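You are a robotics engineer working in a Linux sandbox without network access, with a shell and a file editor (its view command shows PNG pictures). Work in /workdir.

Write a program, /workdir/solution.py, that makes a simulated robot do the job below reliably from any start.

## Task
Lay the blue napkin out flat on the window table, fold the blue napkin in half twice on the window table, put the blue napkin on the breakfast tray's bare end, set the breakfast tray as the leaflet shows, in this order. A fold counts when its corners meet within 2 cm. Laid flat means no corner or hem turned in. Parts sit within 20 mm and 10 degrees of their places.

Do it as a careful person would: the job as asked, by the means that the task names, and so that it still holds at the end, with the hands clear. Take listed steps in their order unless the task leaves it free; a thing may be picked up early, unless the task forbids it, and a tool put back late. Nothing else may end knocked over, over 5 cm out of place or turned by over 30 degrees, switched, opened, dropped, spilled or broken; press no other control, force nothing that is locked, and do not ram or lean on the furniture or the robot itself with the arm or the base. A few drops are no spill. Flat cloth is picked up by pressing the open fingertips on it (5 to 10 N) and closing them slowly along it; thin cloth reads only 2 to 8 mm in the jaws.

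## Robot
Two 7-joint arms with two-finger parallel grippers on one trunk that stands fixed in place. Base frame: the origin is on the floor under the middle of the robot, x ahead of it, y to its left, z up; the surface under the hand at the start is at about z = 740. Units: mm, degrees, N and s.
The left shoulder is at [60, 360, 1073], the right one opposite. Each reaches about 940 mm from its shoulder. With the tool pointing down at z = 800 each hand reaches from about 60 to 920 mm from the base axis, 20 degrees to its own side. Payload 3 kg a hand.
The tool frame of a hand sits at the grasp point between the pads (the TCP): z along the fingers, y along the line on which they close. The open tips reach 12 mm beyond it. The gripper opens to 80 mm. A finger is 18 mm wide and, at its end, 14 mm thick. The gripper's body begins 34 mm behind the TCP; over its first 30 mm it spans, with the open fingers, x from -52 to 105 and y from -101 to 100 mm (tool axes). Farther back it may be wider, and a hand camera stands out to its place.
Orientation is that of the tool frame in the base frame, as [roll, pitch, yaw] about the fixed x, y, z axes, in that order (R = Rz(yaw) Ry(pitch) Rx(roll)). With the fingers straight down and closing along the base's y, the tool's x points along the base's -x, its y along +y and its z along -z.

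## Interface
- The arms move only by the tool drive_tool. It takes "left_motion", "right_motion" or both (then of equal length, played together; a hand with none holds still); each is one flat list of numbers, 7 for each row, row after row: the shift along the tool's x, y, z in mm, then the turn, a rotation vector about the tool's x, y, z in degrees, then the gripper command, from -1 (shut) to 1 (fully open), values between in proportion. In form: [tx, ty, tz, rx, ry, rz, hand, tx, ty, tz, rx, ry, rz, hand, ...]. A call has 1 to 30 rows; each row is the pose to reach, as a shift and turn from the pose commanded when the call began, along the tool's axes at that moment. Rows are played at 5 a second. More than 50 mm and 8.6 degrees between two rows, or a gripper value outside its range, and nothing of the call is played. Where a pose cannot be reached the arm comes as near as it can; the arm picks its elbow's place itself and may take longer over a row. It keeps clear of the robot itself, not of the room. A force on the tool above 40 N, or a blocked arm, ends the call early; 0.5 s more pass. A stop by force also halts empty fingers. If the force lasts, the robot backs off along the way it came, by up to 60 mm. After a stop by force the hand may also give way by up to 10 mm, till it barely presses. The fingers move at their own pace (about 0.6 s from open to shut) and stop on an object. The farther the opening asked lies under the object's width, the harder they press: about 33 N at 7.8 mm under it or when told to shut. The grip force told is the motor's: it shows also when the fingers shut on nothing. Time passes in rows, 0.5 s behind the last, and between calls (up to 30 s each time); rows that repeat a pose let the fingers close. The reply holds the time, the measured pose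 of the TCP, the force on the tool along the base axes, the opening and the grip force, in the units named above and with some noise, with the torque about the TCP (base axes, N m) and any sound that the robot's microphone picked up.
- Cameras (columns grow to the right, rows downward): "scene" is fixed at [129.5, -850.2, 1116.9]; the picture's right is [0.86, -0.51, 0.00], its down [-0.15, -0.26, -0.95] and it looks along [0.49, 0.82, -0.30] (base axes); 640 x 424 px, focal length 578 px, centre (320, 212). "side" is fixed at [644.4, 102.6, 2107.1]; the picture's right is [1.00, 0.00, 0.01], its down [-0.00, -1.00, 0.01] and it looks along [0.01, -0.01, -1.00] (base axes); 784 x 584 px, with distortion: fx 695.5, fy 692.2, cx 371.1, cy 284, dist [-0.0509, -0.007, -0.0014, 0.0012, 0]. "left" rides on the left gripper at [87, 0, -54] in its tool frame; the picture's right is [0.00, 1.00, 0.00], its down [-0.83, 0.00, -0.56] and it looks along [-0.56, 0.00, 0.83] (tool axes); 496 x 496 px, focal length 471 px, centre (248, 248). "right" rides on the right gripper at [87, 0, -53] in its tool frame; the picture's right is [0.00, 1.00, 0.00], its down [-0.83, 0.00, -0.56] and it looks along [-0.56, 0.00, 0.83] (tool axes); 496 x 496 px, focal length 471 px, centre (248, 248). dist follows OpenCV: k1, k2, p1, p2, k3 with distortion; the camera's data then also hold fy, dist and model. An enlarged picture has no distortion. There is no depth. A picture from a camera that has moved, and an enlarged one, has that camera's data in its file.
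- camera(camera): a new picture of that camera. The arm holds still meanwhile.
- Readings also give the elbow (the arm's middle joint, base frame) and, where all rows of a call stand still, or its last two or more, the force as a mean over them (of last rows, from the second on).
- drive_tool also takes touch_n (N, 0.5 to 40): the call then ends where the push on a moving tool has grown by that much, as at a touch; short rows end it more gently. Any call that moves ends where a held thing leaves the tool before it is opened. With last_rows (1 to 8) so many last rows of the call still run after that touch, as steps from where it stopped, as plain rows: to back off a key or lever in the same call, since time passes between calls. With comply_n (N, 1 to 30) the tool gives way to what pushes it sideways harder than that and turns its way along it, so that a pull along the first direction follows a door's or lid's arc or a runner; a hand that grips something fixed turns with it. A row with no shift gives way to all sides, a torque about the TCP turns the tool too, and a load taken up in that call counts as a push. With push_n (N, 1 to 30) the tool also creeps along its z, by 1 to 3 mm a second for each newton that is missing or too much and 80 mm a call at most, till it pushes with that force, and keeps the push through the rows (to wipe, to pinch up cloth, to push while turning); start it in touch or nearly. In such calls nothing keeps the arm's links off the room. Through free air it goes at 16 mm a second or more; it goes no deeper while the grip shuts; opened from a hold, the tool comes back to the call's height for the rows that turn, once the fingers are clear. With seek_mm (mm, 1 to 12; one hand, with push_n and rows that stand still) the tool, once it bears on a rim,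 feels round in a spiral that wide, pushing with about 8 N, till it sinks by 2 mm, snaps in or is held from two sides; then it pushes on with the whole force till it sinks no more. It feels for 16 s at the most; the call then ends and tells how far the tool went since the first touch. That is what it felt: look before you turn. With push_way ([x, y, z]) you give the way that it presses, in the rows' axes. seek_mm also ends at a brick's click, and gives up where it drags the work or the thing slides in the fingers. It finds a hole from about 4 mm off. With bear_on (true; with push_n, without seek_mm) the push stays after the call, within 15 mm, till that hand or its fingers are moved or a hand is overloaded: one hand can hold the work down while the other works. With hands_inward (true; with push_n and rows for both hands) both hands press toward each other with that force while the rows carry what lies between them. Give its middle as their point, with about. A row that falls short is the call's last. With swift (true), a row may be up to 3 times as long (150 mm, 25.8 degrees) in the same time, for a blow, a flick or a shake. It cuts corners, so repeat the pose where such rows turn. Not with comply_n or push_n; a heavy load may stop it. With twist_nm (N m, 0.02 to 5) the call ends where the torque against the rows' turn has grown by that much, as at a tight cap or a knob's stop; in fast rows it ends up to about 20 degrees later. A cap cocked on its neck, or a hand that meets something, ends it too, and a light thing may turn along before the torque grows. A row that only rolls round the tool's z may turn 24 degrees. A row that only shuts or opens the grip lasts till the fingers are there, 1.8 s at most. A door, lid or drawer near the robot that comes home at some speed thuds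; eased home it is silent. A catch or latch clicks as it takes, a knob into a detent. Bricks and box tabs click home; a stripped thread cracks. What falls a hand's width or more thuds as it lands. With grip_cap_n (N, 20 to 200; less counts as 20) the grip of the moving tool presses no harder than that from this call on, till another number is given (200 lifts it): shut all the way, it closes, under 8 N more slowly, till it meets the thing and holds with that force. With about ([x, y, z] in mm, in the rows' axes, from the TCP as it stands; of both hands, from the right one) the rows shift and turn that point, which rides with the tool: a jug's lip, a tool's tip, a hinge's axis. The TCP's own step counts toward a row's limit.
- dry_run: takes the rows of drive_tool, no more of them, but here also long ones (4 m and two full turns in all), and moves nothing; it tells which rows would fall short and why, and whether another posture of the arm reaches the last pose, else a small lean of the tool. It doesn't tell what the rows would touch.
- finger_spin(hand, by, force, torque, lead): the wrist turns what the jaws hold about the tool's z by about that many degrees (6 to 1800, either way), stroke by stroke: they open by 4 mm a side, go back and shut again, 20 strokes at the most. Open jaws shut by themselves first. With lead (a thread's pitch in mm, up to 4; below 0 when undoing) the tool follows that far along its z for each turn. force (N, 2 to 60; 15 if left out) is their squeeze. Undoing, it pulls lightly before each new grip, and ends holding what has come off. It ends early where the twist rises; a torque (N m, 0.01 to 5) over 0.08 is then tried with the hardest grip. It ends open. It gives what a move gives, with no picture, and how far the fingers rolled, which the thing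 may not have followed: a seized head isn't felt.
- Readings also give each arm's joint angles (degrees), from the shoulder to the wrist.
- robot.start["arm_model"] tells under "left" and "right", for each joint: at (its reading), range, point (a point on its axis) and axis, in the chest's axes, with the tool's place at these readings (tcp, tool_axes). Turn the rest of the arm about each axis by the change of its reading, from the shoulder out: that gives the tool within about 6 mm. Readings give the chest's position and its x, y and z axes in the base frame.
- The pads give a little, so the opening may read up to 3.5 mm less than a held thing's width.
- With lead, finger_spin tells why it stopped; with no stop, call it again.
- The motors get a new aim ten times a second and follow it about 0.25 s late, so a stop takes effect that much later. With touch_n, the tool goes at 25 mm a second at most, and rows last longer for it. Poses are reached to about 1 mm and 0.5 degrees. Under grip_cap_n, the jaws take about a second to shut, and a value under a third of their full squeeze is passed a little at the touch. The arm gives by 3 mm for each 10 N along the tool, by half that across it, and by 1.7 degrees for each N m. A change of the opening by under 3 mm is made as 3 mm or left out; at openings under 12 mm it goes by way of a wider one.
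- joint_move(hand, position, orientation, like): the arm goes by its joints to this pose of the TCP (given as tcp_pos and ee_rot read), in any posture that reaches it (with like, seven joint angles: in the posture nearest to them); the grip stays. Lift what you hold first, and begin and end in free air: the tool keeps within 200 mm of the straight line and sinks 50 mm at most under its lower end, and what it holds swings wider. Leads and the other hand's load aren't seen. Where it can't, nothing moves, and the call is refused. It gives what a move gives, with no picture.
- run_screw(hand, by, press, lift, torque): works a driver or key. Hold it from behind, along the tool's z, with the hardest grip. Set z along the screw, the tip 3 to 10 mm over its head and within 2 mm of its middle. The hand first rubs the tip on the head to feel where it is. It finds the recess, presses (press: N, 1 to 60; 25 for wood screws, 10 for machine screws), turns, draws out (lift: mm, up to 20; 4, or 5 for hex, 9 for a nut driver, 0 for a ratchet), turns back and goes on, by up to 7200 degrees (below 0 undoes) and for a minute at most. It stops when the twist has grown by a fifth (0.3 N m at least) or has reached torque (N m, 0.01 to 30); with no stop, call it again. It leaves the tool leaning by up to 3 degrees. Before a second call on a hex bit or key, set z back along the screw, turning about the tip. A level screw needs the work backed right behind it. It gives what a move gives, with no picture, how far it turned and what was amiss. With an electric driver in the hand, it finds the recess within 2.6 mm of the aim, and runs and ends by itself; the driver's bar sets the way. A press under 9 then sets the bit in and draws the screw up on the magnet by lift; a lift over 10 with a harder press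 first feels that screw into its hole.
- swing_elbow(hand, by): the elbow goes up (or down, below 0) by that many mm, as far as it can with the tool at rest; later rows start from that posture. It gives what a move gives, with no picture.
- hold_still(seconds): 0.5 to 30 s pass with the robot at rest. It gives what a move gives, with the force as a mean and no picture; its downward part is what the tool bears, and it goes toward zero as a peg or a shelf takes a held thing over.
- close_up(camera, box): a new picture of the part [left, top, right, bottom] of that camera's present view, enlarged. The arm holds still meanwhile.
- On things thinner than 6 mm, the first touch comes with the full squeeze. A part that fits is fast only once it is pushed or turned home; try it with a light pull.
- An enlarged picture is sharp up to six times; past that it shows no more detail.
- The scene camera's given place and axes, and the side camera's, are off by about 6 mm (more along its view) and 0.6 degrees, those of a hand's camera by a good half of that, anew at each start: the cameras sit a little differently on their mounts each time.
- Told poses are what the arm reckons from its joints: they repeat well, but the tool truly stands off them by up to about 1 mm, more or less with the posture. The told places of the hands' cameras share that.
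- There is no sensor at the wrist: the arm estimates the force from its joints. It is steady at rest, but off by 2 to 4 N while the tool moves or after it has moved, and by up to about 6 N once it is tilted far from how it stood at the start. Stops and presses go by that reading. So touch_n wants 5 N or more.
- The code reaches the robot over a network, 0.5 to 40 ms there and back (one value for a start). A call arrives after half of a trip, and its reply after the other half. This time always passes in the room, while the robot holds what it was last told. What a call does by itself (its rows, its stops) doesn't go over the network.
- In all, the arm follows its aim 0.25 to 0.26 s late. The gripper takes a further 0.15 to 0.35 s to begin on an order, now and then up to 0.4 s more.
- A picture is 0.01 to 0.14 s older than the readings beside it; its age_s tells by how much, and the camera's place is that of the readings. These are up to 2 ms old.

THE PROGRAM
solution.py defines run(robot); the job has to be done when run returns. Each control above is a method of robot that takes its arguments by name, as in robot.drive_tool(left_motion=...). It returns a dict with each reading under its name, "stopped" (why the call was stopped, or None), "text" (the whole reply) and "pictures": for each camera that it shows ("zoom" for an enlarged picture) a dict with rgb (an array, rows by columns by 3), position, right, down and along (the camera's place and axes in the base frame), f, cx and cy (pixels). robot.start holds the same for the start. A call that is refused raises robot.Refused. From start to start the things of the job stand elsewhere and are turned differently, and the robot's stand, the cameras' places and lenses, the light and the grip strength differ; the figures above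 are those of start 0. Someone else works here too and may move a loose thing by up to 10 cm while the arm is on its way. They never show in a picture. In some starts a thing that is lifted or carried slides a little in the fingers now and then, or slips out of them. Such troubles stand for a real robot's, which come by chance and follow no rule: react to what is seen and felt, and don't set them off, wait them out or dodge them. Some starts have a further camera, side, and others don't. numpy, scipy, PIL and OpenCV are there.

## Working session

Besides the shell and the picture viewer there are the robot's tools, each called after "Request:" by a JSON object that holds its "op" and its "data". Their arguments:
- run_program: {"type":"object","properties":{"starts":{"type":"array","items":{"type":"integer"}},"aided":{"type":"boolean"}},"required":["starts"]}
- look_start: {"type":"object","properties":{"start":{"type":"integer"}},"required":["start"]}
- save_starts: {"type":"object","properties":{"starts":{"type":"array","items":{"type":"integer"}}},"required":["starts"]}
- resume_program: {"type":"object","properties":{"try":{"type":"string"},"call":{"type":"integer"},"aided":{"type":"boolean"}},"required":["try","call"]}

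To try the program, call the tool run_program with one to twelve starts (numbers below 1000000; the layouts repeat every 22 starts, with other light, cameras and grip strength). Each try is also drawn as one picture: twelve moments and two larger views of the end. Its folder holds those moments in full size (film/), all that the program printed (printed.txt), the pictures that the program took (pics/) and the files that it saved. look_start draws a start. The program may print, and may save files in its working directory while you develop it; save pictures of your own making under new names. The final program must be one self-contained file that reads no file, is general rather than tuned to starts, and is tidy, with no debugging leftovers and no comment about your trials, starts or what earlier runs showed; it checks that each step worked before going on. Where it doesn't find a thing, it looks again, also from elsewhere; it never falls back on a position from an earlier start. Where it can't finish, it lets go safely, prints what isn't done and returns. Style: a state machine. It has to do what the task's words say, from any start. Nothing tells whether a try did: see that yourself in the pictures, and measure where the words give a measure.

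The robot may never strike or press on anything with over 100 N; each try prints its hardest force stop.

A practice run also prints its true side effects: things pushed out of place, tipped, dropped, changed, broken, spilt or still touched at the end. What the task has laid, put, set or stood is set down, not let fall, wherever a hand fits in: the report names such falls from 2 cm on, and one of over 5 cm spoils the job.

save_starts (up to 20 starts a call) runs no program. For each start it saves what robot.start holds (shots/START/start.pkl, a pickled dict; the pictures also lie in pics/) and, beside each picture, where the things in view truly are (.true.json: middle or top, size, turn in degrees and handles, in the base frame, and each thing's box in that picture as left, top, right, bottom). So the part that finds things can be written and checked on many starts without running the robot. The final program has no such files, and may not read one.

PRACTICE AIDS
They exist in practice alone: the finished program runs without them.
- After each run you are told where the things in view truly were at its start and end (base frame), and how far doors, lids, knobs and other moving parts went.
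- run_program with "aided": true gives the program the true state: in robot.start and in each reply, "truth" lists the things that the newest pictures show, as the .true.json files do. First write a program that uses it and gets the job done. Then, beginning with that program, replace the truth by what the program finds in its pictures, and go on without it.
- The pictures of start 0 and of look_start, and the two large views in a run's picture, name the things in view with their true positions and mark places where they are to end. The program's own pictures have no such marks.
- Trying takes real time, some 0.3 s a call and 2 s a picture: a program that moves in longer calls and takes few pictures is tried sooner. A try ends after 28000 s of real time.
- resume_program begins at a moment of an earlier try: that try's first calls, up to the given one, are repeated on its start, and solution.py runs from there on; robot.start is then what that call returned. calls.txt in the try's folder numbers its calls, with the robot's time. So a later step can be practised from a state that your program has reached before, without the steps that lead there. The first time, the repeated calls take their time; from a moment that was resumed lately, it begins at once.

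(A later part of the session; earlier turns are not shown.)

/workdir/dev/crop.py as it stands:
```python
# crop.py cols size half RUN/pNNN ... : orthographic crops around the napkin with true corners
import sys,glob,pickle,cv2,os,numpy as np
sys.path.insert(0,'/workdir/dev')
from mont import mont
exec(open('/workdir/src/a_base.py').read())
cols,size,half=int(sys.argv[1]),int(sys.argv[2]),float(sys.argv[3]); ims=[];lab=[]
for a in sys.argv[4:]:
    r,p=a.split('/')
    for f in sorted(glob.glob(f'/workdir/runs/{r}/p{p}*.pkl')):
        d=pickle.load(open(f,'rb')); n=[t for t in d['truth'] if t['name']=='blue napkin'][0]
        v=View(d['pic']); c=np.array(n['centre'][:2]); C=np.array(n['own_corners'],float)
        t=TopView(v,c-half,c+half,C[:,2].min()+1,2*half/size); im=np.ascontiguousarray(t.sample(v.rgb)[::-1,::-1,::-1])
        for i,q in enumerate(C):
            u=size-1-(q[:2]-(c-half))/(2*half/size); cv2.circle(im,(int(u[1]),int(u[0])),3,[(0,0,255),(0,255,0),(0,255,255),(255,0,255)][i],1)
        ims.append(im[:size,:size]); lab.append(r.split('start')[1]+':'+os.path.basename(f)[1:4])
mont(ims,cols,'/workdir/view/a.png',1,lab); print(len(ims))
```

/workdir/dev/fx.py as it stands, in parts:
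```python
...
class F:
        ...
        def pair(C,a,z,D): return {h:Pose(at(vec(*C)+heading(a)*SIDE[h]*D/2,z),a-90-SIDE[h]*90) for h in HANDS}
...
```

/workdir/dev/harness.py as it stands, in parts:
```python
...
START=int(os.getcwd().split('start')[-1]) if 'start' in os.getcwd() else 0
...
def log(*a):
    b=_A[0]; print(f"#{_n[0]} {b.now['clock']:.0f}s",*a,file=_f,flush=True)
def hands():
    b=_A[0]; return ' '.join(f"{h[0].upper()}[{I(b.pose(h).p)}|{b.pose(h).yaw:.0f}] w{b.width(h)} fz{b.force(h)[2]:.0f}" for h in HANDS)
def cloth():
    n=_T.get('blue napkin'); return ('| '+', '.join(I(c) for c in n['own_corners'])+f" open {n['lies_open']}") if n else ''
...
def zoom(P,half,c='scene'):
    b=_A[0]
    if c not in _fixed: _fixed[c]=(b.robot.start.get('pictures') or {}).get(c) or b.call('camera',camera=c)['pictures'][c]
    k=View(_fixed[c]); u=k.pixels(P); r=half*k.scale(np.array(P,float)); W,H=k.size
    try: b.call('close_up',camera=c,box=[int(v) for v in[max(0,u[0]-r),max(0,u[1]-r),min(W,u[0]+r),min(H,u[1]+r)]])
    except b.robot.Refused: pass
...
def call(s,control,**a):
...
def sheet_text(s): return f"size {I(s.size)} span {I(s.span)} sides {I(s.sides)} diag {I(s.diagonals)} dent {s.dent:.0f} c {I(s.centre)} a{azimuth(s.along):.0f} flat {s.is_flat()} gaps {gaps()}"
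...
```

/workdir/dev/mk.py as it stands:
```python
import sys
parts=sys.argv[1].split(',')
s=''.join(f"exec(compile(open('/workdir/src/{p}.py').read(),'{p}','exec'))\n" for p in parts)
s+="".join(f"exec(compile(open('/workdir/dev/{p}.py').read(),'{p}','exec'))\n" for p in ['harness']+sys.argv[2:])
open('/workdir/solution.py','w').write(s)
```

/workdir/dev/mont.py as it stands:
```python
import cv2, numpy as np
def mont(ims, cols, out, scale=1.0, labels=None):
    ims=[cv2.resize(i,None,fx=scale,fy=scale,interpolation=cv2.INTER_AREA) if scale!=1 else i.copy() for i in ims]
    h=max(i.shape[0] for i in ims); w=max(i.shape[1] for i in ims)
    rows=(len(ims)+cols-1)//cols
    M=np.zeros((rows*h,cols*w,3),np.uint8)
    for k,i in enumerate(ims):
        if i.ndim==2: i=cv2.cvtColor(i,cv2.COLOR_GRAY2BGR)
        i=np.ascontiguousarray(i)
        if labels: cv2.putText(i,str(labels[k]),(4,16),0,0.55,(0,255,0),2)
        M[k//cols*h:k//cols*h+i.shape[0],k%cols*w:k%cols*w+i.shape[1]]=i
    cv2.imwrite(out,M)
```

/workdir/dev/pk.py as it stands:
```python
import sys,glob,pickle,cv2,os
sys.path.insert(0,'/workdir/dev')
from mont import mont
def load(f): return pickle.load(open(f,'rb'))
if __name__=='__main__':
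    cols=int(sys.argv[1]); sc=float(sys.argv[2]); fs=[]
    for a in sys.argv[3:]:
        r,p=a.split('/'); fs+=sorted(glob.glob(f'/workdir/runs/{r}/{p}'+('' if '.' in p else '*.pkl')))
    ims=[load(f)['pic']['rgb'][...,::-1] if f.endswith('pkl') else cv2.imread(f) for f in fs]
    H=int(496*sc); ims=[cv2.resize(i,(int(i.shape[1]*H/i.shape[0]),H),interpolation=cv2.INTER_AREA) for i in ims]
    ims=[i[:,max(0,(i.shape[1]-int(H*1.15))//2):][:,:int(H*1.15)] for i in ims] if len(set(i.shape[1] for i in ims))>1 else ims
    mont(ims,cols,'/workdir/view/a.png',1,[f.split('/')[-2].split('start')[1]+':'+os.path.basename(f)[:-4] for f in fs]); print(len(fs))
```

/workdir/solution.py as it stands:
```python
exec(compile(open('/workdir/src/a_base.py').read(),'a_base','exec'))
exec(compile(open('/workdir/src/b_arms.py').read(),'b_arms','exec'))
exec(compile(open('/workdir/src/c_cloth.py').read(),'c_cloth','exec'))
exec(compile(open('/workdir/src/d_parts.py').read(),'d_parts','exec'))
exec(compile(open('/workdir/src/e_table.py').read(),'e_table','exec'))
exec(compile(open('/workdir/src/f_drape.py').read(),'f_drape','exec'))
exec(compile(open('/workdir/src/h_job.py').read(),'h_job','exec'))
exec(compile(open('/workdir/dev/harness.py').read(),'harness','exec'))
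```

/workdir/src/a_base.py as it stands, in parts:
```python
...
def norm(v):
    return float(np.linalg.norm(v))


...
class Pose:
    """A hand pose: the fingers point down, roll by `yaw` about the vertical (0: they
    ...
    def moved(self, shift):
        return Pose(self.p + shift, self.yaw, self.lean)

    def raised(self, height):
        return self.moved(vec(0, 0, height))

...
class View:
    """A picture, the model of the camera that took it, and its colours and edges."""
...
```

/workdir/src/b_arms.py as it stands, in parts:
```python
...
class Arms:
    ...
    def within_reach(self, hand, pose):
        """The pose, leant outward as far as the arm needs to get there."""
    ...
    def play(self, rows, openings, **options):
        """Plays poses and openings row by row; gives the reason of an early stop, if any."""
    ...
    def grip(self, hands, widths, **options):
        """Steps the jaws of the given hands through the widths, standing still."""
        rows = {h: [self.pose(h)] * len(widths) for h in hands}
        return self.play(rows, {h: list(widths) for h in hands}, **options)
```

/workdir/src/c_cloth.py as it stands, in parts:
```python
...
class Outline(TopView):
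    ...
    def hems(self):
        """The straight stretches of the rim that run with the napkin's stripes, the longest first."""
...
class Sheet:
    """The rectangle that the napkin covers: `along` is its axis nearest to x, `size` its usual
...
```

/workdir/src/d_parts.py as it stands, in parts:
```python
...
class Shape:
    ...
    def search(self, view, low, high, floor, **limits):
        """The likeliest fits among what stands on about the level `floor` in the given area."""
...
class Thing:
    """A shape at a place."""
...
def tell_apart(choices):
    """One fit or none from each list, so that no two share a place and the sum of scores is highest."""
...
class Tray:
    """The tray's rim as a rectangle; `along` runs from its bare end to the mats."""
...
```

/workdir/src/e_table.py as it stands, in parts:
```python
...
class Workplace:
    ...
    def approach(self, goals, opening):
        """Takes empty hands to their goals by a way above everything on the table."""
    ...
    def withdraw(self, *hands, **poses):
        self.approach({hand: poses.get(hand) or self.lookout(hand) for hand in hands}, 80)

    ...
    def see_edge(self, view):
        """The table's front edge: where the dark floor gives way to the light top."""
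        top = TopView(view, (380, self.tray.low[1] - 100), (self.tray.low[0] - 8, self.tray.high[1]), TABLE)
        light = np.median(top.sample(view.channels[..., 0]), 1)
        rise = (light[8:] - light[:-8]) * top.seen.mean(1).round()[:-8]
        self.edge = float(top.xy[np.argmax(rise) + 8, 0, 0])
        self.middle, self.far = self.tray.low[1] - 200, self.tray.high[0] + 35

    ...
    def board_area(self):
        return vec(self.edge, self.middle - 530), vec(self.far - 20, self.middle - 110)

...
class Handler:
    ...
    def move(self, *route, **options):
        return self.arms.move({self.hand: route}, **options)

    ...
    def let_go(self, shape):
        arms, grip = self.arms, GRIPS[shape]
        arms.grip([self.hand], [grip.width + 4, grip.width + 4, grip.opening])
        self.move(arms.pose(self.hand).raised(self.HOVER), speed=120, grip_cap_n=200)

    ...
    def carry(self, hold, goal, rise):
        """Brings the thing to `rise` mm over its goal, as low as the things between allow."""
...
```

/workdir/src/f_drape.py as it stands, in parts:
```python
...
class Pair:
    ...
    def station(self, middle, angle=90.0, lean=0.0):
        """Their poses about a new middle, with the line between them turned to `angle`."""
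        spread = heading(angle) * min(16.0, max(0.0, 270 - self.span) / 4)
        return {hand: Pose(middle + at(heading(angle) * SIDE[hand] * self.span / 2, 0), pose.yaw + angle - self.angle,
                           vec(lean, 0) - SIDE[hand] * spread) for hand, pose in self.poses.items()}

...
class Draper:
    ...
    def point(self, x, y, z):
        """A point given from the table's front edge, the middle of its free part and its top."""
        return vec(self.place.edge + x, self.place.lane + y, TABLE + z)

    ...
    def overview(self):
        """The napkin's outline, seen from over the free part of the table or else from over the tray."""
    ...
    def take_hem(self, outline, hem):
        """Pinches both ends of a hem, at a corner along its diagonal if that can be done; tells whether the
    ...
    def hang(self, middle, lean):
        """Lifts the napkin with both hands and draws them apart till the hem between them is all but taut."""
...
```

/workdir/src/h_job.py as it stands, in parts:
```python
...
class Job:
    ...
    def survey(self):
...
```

View /workdir/view/a.png

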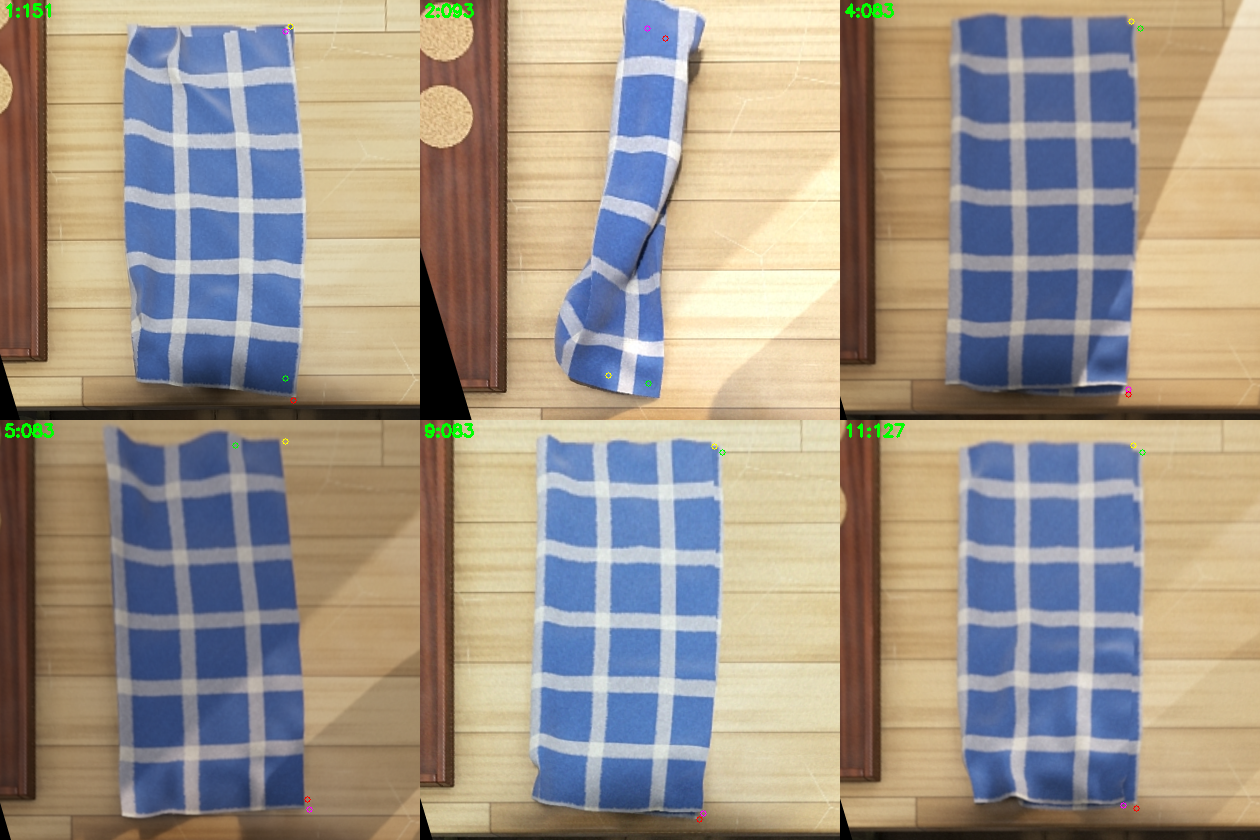

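```bash
cd /workdir && for s in 8 5 3; do echo == $s; grep -h "open " runs/019_start$s/log.txt | sed -E 's/size.*gaps[ 0-9]*//; s/fz-?[0-9]+//g' | cut -c1-200 | sed -n '1,40p' | tail -n +6 | head -22; done; cat dev/exp013.py; python - <<'E'
import pickle,glob
d=pickle.load(open(sorted(glob.glob('/workdir/runs/019_start4/p083*'))[0],'rb'))
print([t for t in d['truth'] if t['name']=='blue napkin'])
E
```

```text
== 8
#37 58s drawn span 379 wedge 96 tip 567 65 L[851 274 877|-40] w2.0  R[535 30 1098|-0] w79.9  | 718 170 741, 565 62 741, 703 121 752, 851 255 854 open 0.48
#42 66s pinched 48.0 L[851 274 876|-40] w2.0  R[685 54 774|79] w2.4  | 710 181 741, 554 74 741, 692 123 755, 851 255 853 open 0.43
#44 74s opened L[820 201 850|-3] w2.0  R[819 -84 850|116] w2.4  | 776 -16 741, 777 -80 743, 586 113 741, 828 191 823 open 0.58
#54 91s pinched 48.0 L[825 222 850|-3] w2.0  R[643 111 774|79] w0.0  | 782 8 741, 778 -80 741, 606 119 741, 830 199 833 open 0.66
#61 103s pinched 48.0 L[825 222 850|-3] w2.0  R[664 114 774|85] w2.4  | 783 13 741, 778 -80 743, 648 109 749, 830 199 833 open 0.63
#68 114s taut 246 [-0.8 -1.  -0.8 -0.6 -0.4  3.3] L[719 185 1084|53] w2.0  R[720 -67 1085|141] w2.4  | 713 220 796, 702 -73 802, 718 -85 1061, 739 174 1072 open 0.14
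#69 119s laid toward L[505 183 768|54] w2.0  R[503 -64 769|141] w2.4  | 794 203 742, 748 -92 743, 493 -80 746, 519 173 745 open 0.89
#73 127s LOOK 0 | 792 205 741, 748 -92 743, 514 -100 675, 498 208 684 open 0.81
#77 136s slid L[815 179 754|-50] w0.0  R[785 -60 755|50] w0.0  | 871 209 741, 824 -83 743, 538 -117 741, 533 213 741 open 0.98
#80 140s LOOK 0 | 870 209 741, 824 -83 743, 538 -117 741, 533 213 741 open 0.98
#85 151s pinched 48.0 L[583 174 775|-128] w2.4  R[584 -76 775|131] w2.0  | 867 207 741, 824 -86 743, 570 -89 757, 575 177 745 open 0.89
#89 158s taut 258 [-0.5  0.3  3.3] L[720 190 1085|-129] w2.4  R[719 -72 1085|131] w2.4  | 727 237 798, 711 -64 802, 711 -86 1068, 719 193 1054 open 0.13
#90 163s laid toward L[504 190 769|-128] w2.4  R[505 -71 768|131] w2.0  | 791 216 741, 751 -80 743, 493 -85 753, 496 191 739 open 0.9
#94 170s LOOK 0 | 788 218 741, 750 -80 743, 513 -97 675, 526 210 675 open 0.79
#98 179s slid L[814 179 754|-50] w0.0  R[816 -60 754|-10] w0.0  | 872 210 741, 827 -84 743, 538 -114 741, 535 207 741 open 0.97
#101 184s LOOK 0 | 871 210 741, 827 -84 743, 538 -114 741, 535 207 741 open 0.97
#106 195s pinched 48.0 L[586 168 775|-128] w2.4  R[582 -72 775|132] w2.0  | 871 212 741, 827 -84 743, 568 -86 758, 578 174 747 open 0.91
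#112 204s taut 268 [ 0.  -0.5  1.9  1.2  4.8] L[719 195 1084|-127] w2.4  R[720 -77 1084|133] w2.0  | 758 266 812, 704 -35 791, 719 -94 1054, 718 201 1056 open 0.11
#113 209s laid toward L[506 195 768|-127] w2.4  R[505 -77 768|132] w2.0  | 790 237 741, 757 -63 743, 497 -93 737, 498 201 740 open 0.88
#117 216s LOOK 0 | 789 238 741, 754 -64 743, 515 -88 674, 520 224 681 open 0.82
#121 225s slid L[815 180 754|-50] w0.0  R[815 -60 754|-10] w0.0  | 873 213 741, 826 -83 748, 540 -116 751, 538 203 741 open 0.96
#124 230s LOOK 0 | 873 213 741, 826 -83 748, 540 -116 751, 538 203 741 open 0.96
== 5
#37 61s drawn span 391 wedge 90 tip 564 100 L[852 327 876|-40] w2.0  R[539 80 1102|-0] w79.9  | 627 240 746, 854 307 853, 706 202 742, 557 99 741 open 0.49
#42 70s pinched 48.0 L[852 327 876|-40] w2.0  R[696 97 776|84] w2.0  | 629 240 746, 854 307 853, 702 214 741, 558 100 741 open 0.45
#44 78s opened L[822 257 850|-6] w2.0  R[822 -30 851|118] w2.0  | 589 160 742, 831 244 824, 782 29 742, 759 -93 741 open 0.59
#54 94s pinched 48.0 L[827 275 850|-6] w2.0  R[655 156 774|78] w1.7  | 638 154 748, 836 255 826, 787 54 741, 768 -101 744 open 0.66
#60 103s taut 250 [ 0.2 -0.3  0.4  0.6  3.4] L[722 240 1085|49] w2.0  R[722 -17 1085|133] w1.7  | 719 -31 1057, 743 230 1072, 714 265 801, 753 -51 794 open 0.13
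#61 108s laid toward L[507 238 768|50] w2.0  R[507 -15 767|132] w1.7  | 495 -28 744, 525 229 747, 795 264 741, 789 -66 744 open 0.9
#65 115s LOOK 0 | 511 -48 685, 497 263 690, 795 264 741, 788 -66 744 open 0.83
#69 124s slid L[818 232 753|-50] w0.0  R[786 -9 756|-10] w0.0  | 538 -49 756, 533 276 741, 868 273 741, 864 -54 744 open 0.98
#72 128s LOOK 0 | 538 -49 756, 533 276 741, 867 273 741, 864 -54 744 open 0.99
#72 128s middles 700 266 702 -38 ['-90 0 0', '90 0 -12'] | 538 -49 756, 533 276 741, 867 273 741, 864 -54 744 open 0.99
#77 139s pinched 56 L[699 266 773|-90] w2.0  R[702 -38 776|90] w1.7  | 559 -40 756, 572 285 741, 832 285 741, 850 -47 744 open 0.84
#79 146s fold1 laid L[856 212 760|-181] w2.0  R[555 212 760|-1] w1.7  | 560 60 741, 881 125 741, 885 82 741, 551 58 744 open 0.44
#83 154s LOOK 1 | 561 61 741, 881 126 741, 885 81 741, 552 59 744 open 0.48
#83 154s middles 713 207 717 83 ['-87 1 -12', '93 -1 16'] | 561 61 741, 881 126 741, 885 81 741, 552 59 744 open 0.48
#88 175s pinched 79 L[713 206 774|-87] w3.0  R[717 83 776|93] w3.0  | 589 77 741, 856 108 744, 836 69 741, 581 77 744 open 0.4
#90 182s fold2 laid L[762 193 766|-89] w3.0  R[762 71 767|91] w3.0  | 624 80 741, 621 99 741, 640 66 742, 624 72 745 open 0.22
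#94 188s LOOK 2 | 624 81 741, 621 99 741, 639 67 742, 623 73 744 open 0.26
#99 204s pinched 64 L[780 132 774|-100] w3.0  R[470 -216 1120|0] w79.9  | 655 75 741, 652 94 741, 673 60 742, 655 68 744 open 0.22
#101 211s shift laid L[713 427 771|-90] w3.0  R[470 -216 1120|0] w79.9  | 594 354 748, 589 367 748, 615 345 750, 593 348 753 open 0.21
#105 217s TRAY 672 427 | 593 353 748, 588 366 748, 614 345 750, 593 347 752 open 0.23
== 3
#38 67s pinched 48.0 L[827 204 850|-0] w2.1  R[635 63 776|82] w2.7  | 911 -7 741, 820 217 831, 625 36 766, 727 -95 741 open 0.61
#45 77s taut 288 [1.3 0.6 0.8 1.8 0.8 1.7] L[722 207 1085|53] w2.1  R[722 -89 1085|135] w2.6  | 749 202 825, 708 202 1083, 737 -112 1082, 703 -111 831 open 0.12
#46 82s laid toward L[505 203 768|53] w2.1  R[509 -86 768|135] w2.6  | 753 199 741, 487 202 769, 525 -108 759, 731 -116 740 open 0.8
#50 90s LOOK 0 | 743 201 741, 519 196 634, 513 -123 630, 728 -116 740 open 0.69
#54 98s slid L[816 180 754|-50] w0.0  R[786 -59 754|50] w0.0  | 870 220 741, 534 213 741, 539 -116 741, 856 -92 741 open 0.98
#57 103s LOOK 0 | 869 220 741, 534 213 741, 539 -116 741, 856 -92 741 open 0.98
#62 114s pinched 48.0 L[584 172 776|-127] w2.1  R[583 -72 777|134] w1.5  | 869 221 741, 577 179 748, 570 -94 752, 856 -92 741 open 0.92
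#70 134s LOOK 0 | 615 28 769, 824 98 751, 661 -5 747, 599 101 748 open 0.35
#76 145s pinched 48.0 L[616 130 776|-138] w2.8  R[470 -268 1120|0] w80.0  | 615 25 760, 823 99 751, 662 -6 749, 603 95 749 open 0.32
#80 156s drawn span 257 wedge 100 tip 796 65 L[852 276 876|-40] w2.8  R[538 28 1100|0] w80.0  | 911 310 814, 698 125 741, 793 60 748, 851 219 804 open 0.32
#87 167s LOOK 0 | 932 141 741, 697 125 741, 788 56 747, 840 166 741 open 0.29
#92 175s pinched 48.0 L[787 118 774|8] w2.0  R[470 -268 1121|0] w80.0  | 930 142 741, 697 126 741, 785 70 741, 840 170 741 open 0.28
#96 186s drawn span 252 wedge 102 tip 782 74 L[853 274 876|-40] w2.0  R[536 30 1100|0] w80.0  | 868 200 777, 712 109 741, 781 69 741, 844 214 769 open 0.27
#103 197s LOOK 0 | 874 158 744, 712 110 741, 781 69 741, 845 195 743 open 0.27
#108 206s pinched 48.0 L[787 131 774|-8] w1.9  R[470 -268 1120|0] w80.0  | 874 158 744, 712 113 741, 783 112 756, 843 194 745 open 0.25
#112 217s drawn span 380 wedge 96 tip 597 30 L[853 275 877|-40] w1.8  R[537 30 1100|0] w80.0  | 592 24 741, 699 112 747, 848 252 862, 685 123 755 open 0.34
#117 224s pinched 48.0 L[853 275 877|-40] w1.8  R[611 78 775|-4] w2.2  | 581 21 741, 706 86 758, 850 251 862, 691 94 765 open 0.32
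#119 232s opened L[822 221 850|11] w1.8  R[821 -100 850|47] w2.2  | 820 -118 770, 877 -21 825, 822 202 832, 858 -26 829 open 0.28
#131 249s LOOK 0 | 822 -103 742, 880 7 748, 833 97 743, 863 0 755 open 0.28
exec(open('/workdir/dev/fx.py').read())
def run(robot):
    s=F(robot,50); b=s.a; y0=s.y0
    o=s.fold1()
    near,far=s.rect(o); T=s.mids(near,far,dict(left=13,right=15),13)
    b.move({h:[T[h].moved(vec(0,SIDE[h]*40,120))] for h in HANDS}); s.pinch(T,w=79,z=758,force=9)
    b.move({h:[T[h].raised(180)] for h in HANDS},speed=120); b.log('up'); b.zoom('scene',at(T['left'].p,850),150)
    b.move({h:[T[h].moved(vec(-130,0,180)),T[h].moved(vec(-100,0,140)),T[h].moved(vec(20,0,28)),T[h].moved(vec(50,0,12))] for h in HANDS},speed=120); b.log('laid')
    s.release(HANDS,40); o=s.top('FOLD2',z=980)
    near,far=s.rect(o); M=(far['left']+far['right'])/2; d=unit((near['left']+near['right'])/2-M); b.say(I([near['left'],near['right'],far['left'],far['right']]))
    P=s.level('left',M+d*24,azimuth(d)%360-270); s.pinch({'left':P},w=64,z=760,force=9,z0=820)
    b.move({'left':[P.raised(180)]},speed=120); b.log('up'); b.zoom('scene',at(P.p,850),150)
    Q=lambda x,z: Pose([x,y0+325,z],-90)
    b.move({'left':[Q(580,940)]},speed=150); b.log('over'); b.look('right')
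    b.move({'left':[Q(595,900),Q(700,795),Q(732,772)]},speed=120); b.log('laid')
    s.release(['left'],50); s.top('TRAY',y=y0+325,x=540,z=1000)
[{'name': 'blue napkin', 'centre': [702.0, 199.0, 742.0], 'corners': [[866.0, 282.0, 742.0], [541.0, 287.0, 747.0], [534.0, 127.0, 741.0], [865.0, 116.0, 741.0]], 'top_z': 751.0, 'own_corners': [[534.0, 127.0, 741.0], [865.0, 116.0, 741.0], [872.0, 124.0, 741.0], [539.0, 127.0, 750.0]], 'lies_open': 0.5}]
```

```bash
cd /workdir && python dev/crop.py 3 440 190 019_start5/072 019_start4/072 019_start9/072 019_start8/080 019_start3/057 019_start6/073
```

```text
6
```

View /workdir/view/a.png

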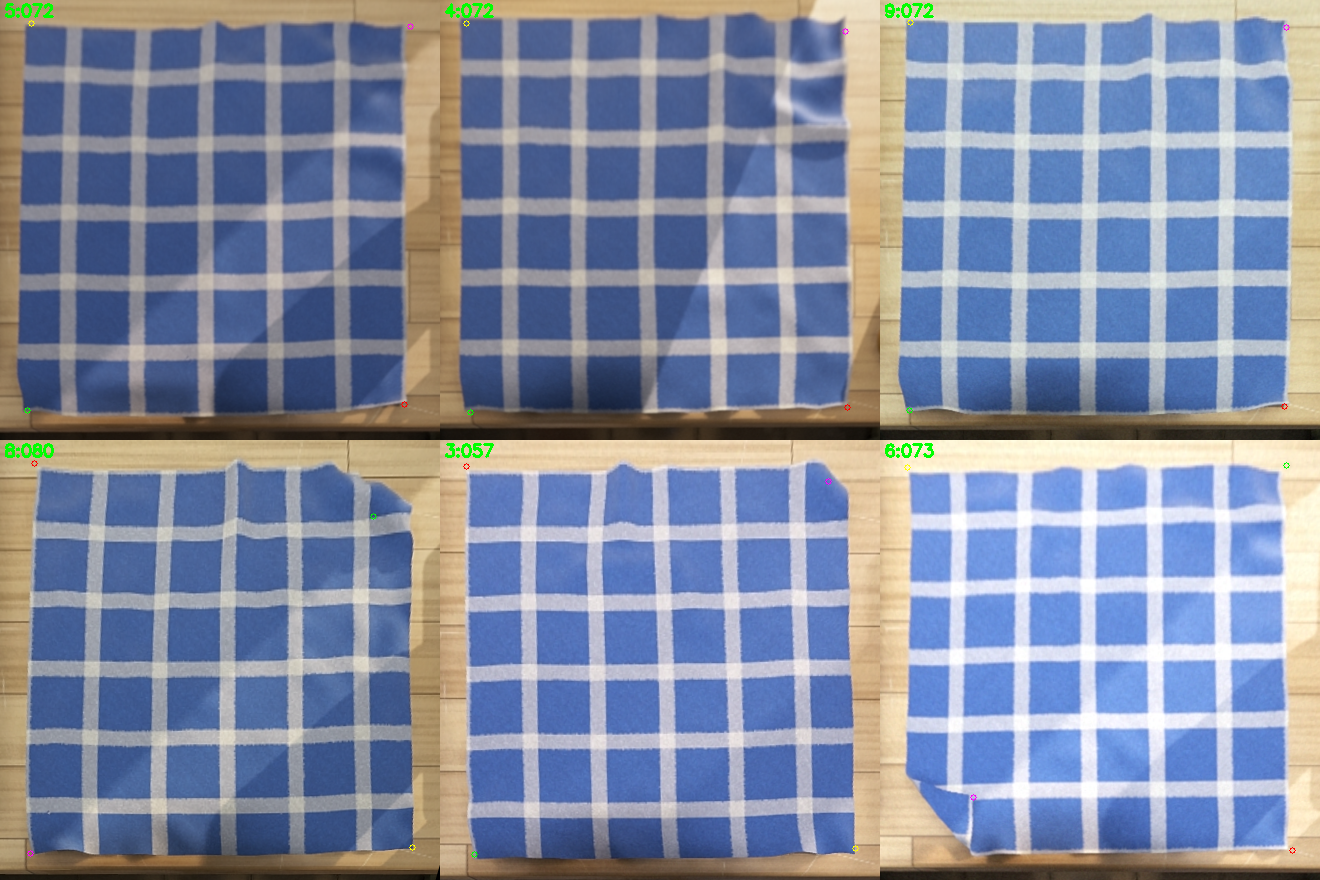

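```bash
cd /workdir && ls runs/019_start8 | head -80 | tr '\n' ' '; sed -n 78,84p runs/019_start8/calls.txt | cut -c1-200; cat >> dev/harness.py <<'E'
def restore(robot,rundir):
    """A Job whose survey is taken from an earlier run's pictures."""
    import glob
    job=Job(robot); w=job.place; a=job.arms
    fn=f'/workdir/runs/{rundir}/survey.pkl'
    if not os.path.exists(fn):
        fs=sorted(glob.glob(f'/workdir/runs/{rundir}/p*.pkl')); ds=[pickle.load(open(f,'rb')) for f in fs[:9]]
        k=[i for i,d in enumerate(ds) if d['cam']=='right'][2]-1
        d=ds[k]; a.mount_error=d['mount']
        def view(d,h):
            ax=Rotation.from_euler('xyz',d['now'][h+'_ee_rot'],degrees=True).as_matrix(); return View(d['pic'],ax@d['mount'][h])
        v=view(d,'left'); w.tray=Tray(v); w.see_edge(v); v=view(ds[k+2],'right')
        th=tell_apart([s.search(v,*w.board_area(),TABLE+6) for s in (BOWL,CUP,EGG,POT,LID)])
        pickle.dump((d['mount'],w.tray.__dict__,w.edge,w.middle,w.far,{s.name:(t.state,t.score) for s,t in th.items()}),open(fn,'wb'))
    a.mount_error,td,w.edge,w.middle,w.far,th=pickle.load(open(fn,'rb'))
    w.tray=Tray.__new__(Tray); w.tray.__dict__.update(td)
    w.things={s:Thing(s,*th[s.name]) for s in (BOWL,CUP,EGG,POT,LID) if s.name in th}
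    job.recovery=job.release_napkin
    return job
def variant():
    """Pops the next line of dev/queue.txt."""
    L=open('/workdir/dev/queue.txt').read().strip().split('\n'); open('/workdir/dev/queue.txt','w').write('\n'.join(L[1:]))
    print('variant',L[0]); return eval(L[0])
E
cat > dev/e1.py <<'E'
def run(robot):
    j=restore(robot,f'019_start{START}'); d=j.draper; a=j.arms
    o=d.overview(); hem=[h for h in o.hems() if h.inward[0]>0.8][0]
    d.take_hem(o,hem); pair=d.hang(d.point(110,0,345),0)
    a.call('hold_still',seconds=2); log('hang',cloth())
    zoom(d.point(110,0,190),210); zoom(d.point(110,-130,60),70); zoom(d.point(110,-130,330),70)
    d.carry([pair.station(d.point(x,0,z)) for x,z in ((-55,335),(-55,170),(125,100),(305,28))],speed=170)
    log('laid away',hands(),cloth()); zoom(d.point(305,-130,20),70)
    d.let_go(*HANDS); log('let go',cloth())
    o=d.overview(); log('LOOK 0',sheet_text(Sheet(o)),cloth())
E
python dev/mk.py a_base,b_arms,c_cloth,d_parts,e_table,f_drape,h_job e1
```

```text
calls.txt film film.png log.txt o012.png o021.png o028.png o037.png o049.png o056.png o073.png o080.png o094.png o101.png o117.png o124.png p002_left.pkl p003_right.pkl p004_left.pkl p006_left.pkl p007_right.pkl p008_left.pkl p009_right.pkl p010_zoom.pkl p012_left.pkl p021_right.pkl p028_left.pkl p037_right.pkl p049_right.pkl p056_right.pkl p073_left.pkl p080_left.pkl p094_left.pkl p101_left.pkl p117_left.pkl p124_left.pkl pics printed.txt solution.py 78 137.1 s drive_tool
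79 140.4 s drive_tool
80 140.5 s camera
81 145.6 s drive_tool
82 147.2 s drive_tool
83 148.5 s drive_tool
84 150.5 s drive_tool
```

Request:
{"op": "resume_program", "data": {"try": "019_start8", "call": 80, "aided": true}}

```text
start 8: the program ran to its end; ended at 176 s after 22 calls; force stops 0; side effects: none; picture: runs/020_start8/film.png
truly, at the start (base frame, mm): blue napkin middle [716.0, 63.0, 760.0], its own corners [[721.0, 94.0, 741.0], [766.0, 163.0, 752.0], [681.0, -27.0, 741.0], [641.0, -21.0, 741.0]], 20% lying open; window table top [925.0, 50.0, 740.0], turned -90.0 degrees; breakfast tray's bare end top [673.0, 375.0, 747.0], turned -90.0 degrees; coffee bowl middle [765.0, -225.0, 782.0], turned -90.0 degrees; egg cup middle [844.0, -319.0, 768.0], turned -14.0 degrees; butter pot middle [609.0, -215.0, 772.0], turned 31.0 degrees; boiled egg middle [715.0, -320.0, 780.0], turned -90.0 degrees; butter pot lid middle [632.0, -305.0, 767.0], turned -90.0 degrees; crockery board middle [710.0, -260.0, 751.0], turned -90.0 degrees; breakfast tray middle [745.0, 375.0, 750.0], turned -90.0 degrees
truly, at the end (base frame, mm): blue napkin middle [714.0, 66.0, 742.0], its own corners [[562.0, 238.0, 741.0], [573.0, -80.0, 764.0], [801.0, -73.0, 741.0], [809.0, 202.0, 755.0]], 83% lying open; window table top [925.0, 50.0, 740.0], turned -90.0 degrees; breakfast tray's bare end top [673.0, 375.0, 747.0], turned -90.0 degrees; coffee bowl middle [765.0, -225.0, 782.0], turned -90.0 degrees; egg cup middle [844.0, -319.0, 768.0], turned -14.0 degrees; butter pot middle [609.0, -215.0, 772.0], turned 31.0 degrees; boiled egg middle [715.0, -320.0, 780.0], turned -90.0 degrees; butter pot lid middle [632.0, -305.0, 767.0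], turned -90.0 degrees; crockery board middle [710.0, -260.0, 751.0], turned -90.0 degrees
```

```bash
cd /workdir && cut -c1-220 runs/020_start8/log.txt; python dev/pk.py 3 0.85 '020_start8/p*zoom.pkl' '020_start8/p02*left.pkl'
```

```text
#7 154s pinched 48.0 L[581 173 775|-129] w2.4 fz0 R[582 -75 776|133] w1.7 fz-1 | 869 211 741, 824 -82 743, 573 -85 745, 575 179 746 open 0.91
#11 160s taut 256 [-0.6  0.2  3.4] L[630 191 1086|-129] w2.4 fz0 R[630 -71 1085|133] w1.7 fz-1 | 662 234 792, 619 -61 802, 627 -71 1050, 623 197 1057 open 0.15
#12 163s hang | 660 234 792, 619 -61 802, 627 -71 1050, 623 197 1057 open 0.15
#17 168s laid away L[824 190 766|-129] w2.4 fz1 R[825 -72 767|132] w1.7 fz1 | 562 238 741, 572 -80 764, 811 -68 741, 810 199 752 open 0.81
#20 171s let go | 562 238 741, 573 -80 764, 801 -73 741, 809 202 755 open 0.83
#22 176s LOOK 0 size 279 326 span 292 334 sides 331 250 309 282 diag 408 423 dent 18 c 696 66 a-2 flat False gaps 229 250 275 319 368 392 | 562 238 741, 573 -80 764, 801 -73 741, 809 202 755 open 0.83
5
```

View /workdir/view/a.png

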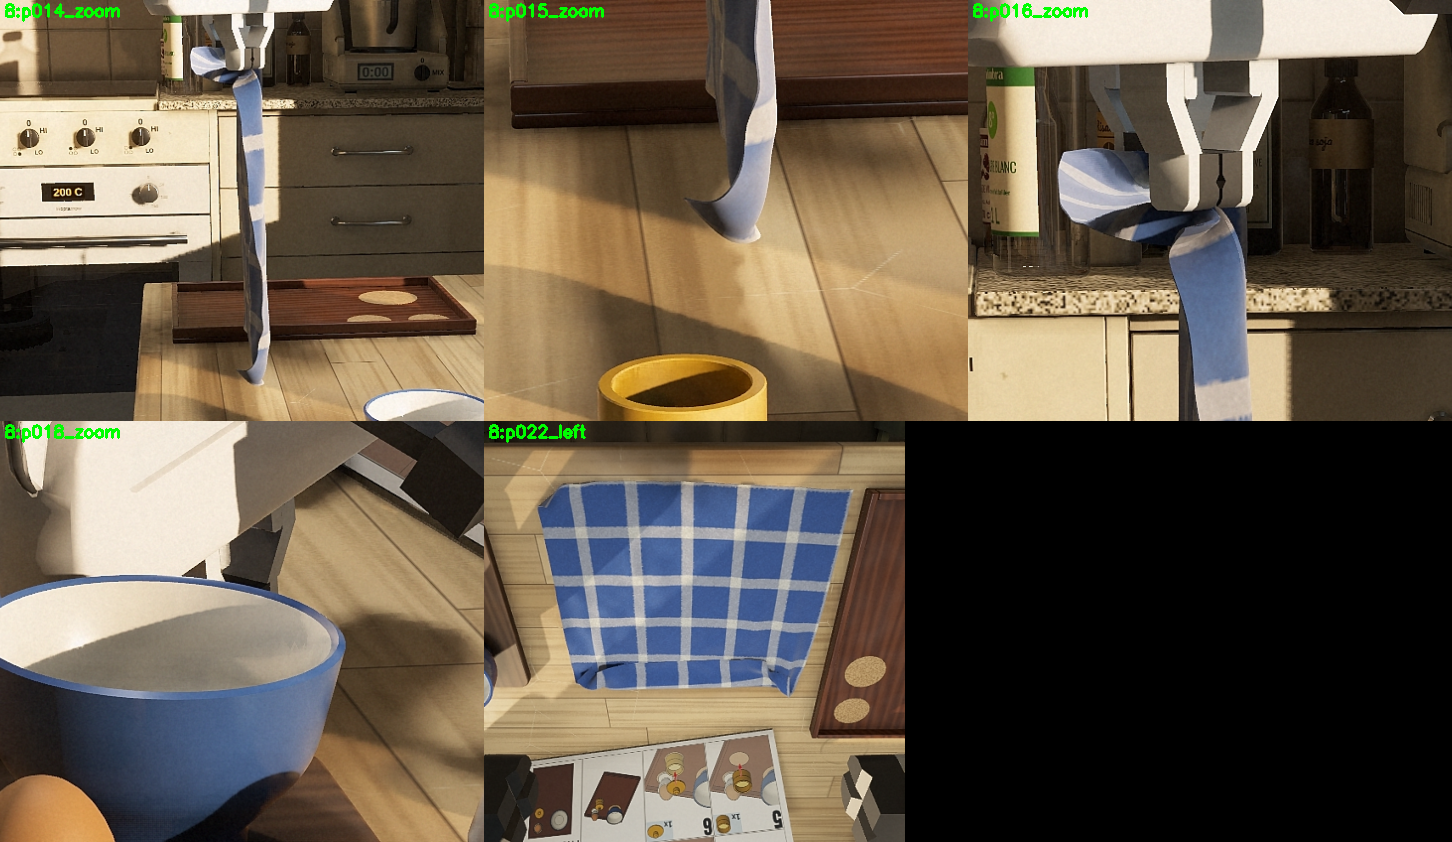

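```bash
cd /workdir && tail -3 runs/020_start8/calls.txt; cat > dev/e2.py <<'E'
def stroke(j,hand,p,q,force,yaw,speed=12,lean=(0,0)):
    a=j.arms; d=j.draper; pose=Pose(at(p,TABLE+16),yaw,lean)
    pose=a.within_reach(hand,pose)
    j.place.approach({hand:pose.raised(40)},0); a.move({hand:[pose]},speed=150)
    a.grip([hand],[0]*3,push_n=force); log(' down',hands())
    n=int(norm(vec(*q)-p)/speed)+1; here=a.pose(hand)
    a.play({hand:[here.moved(at((vec(*q)-p)*(i+1)/n,0)) for i in range(n)]},{hand:[0]*n},push_n=force)
    log(' stroked',hands(),cloth()); a.move({hand:[a.pose(hand).raised(50)]}); log(' up',cloth())
def anchor(j,hand,p,yaw):
    a=j.arms; pose=Pose(at(p,TABLE+15),yaw)
    j.place.approach({hand:pose.raised(40)},0); a.move({hand:[pose]},speed=150)
    a.grip([hand],[0]*5,push_n=15,bear_on=True); log(' anchored',hands())
def run(robot):
    j=restore(robot,f'019_start{START}'); d=j.draper; a=j.arms
    j.place.withdraw(*HANDS)
    anchor(j,'left',(690,200),-90)
    stroke(j,'right',(620,-35),(540,-105),3,45)
    a.call('hold_still',seconds=3); log('held',cloth())
    j.place.withdraw('right'); a.move({'left':[a.pose('left').raised(50)]})
    anchor(j,'right',(620,-20),60)
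    stroke(j,'left',(750,165),(865,235),3,-50)
    j.place.withdraw('left'); a.move({'right':[a.pose('right').raised(50)]})
    o=d.overview(); log('LOOK 0',sheet_text(Sheet(o)),cloth())
E
python dev/mk.py a_base,b_arms,c_cloth,d_parts,e_table,f_drape,h_job e2
```

```text
100 171.1 s drive_tool
101 175.9 s drive_tool
102 176.0 s camera
```

Request:
{"op": "resume_program", "data": {"try": "020_start8", "call": 102, "aided": true}}

```text
start 8: the program ran to its end; ended at 225 s after 24 calls; force stops 0; side effects: none; picture: runs/021_start8/film.png
truly, at the start (base frame, mm): blue napkin middle [716.0, 63.0, 760.0], its own corners [[721.0, 94.0, 741.0], [766.0, 163.0, 752.0], [681.0, -27.0, 741.0], [641.0, -21.0, 741.0]], 20% lying open; window table top [925.0, 50.0, 740.0], turned -90.0 degrees; breakfast tray's bare end top [673.0, 375.0, 747.0], turned -90.0 degrees; coffee bowl middle [765.0, -225.0, 782.0], turned -90.0 degrees; egg cup middle [844.0, -319.0, 768.0], turned -14.0 degrees; butter pot middle [609.0, -215.0, 772.0], turned 31.0 degrees; boiled egg middle [715.0, -320.0, 780.0], turned -90.0 degrees; butter pot lid middle [632.0, -305.0, 767.0], turned -90.0 degrees; crockery board middle [710.0, -260.0, 751.0], turned -90.0 degrees; breakfast tray middle [745.0, 375.0, 750.0], turned -90.0 degrees
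truly, at the end (base frame, mm): blue napkin middle [701.0, 60.0, 742.0], its own corners [[596.0, 239.0, 741.0], [514.0, -70.0, 754.0], [754.0, -87.0, 741.0], [824.0, 188.0, 748.0]], 75% lying open; window table top [925.0, 50.0, 740.0], turned -90.0 degrees; breakfast tray's bare end top [673.0, 375.0, 747.0], turned -90.0 degrees; coffee bowl middle [765.0, -225.0, 782.0], turned -90.0 degrees; egg cup middle [844.0, -319.0, 768.0], turned -14.0 degrees; butter pot middle [609.0, -215.0, 772.0], turned 31.0 degrees; boiled egg middle [715.0, -320.0, 780.0], turned -90.0 degrees; butter pot lid middle [632.0, -305.0, 767.0], turned -90.0 degrees; crockery board middle [710.0, -260.0, 751.0], turned -90.0 degrees
```

```bash
cd /workdir; cut -c1-220 runs/021_start8/log.txt; python dev/crop.py 2 500 200 020_start8/022 '021_start8/0*left'
```

```text
#4 184s  anchored L[691 199 754|-90] w0.0 fz15 R[470 -268 1120|-0] w79.9 fz-1
#7 190s  down L[691 199 754|-90] w0.0 fz14 R[620 -36 753|45] w0.0 fz3
#8 192s  stroked L[691 199 754|-90] w0.0 fz14 R[541 -105 753|45] w0.0 fz2 | 566 217 741, 513 -111 743, 751 -91 741, 802 187 749 open 0.77
#9 193s  up | 570 232 741, 515 -77 754, 752 -92 741, 803 188 751 open 0.76
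#10 197s held | 570 232 741, 515 -77 754, 752 -92 741, 803 188 751 open 0.76
#15 208s  anchored L[689 199 795|-90] w0.0 fz1 R[621 -19 754|60] w0.0 fz15
#18 212s  down L[750 165 754|-50] w0.0 fz0 R[622 -19 754|60] w0.0 fz15
#19 215s   NOTE ['left hand out of reach, approached as far as the arm can: row 11 (row 11: the arm is stretched; short by 9.0 mm and 0.0 degrees)']
#19 215s  stroked L[846 225 752|-50] w0.0 fz2 R[622 -19 754|60] w0.0 fz15 | 596 239 741, 516 -70 754, 754 -87 741, 824 188 748 open 0.74
#20 216s  up | 596 239 741, 516 -70 754, 754 -87 741, 824 188 748 open 0.74
#24 225s LOOK 0 size 250 318 span 276 347 sides 320 263 306 266 diag 430 388 dent 14 c 682 62 a-14 flat False gaps 234 241 284 320 362 403 | 596 239 741, 514 -70 754, 754 -87 741, 824 188 748 open 0.75
2
```

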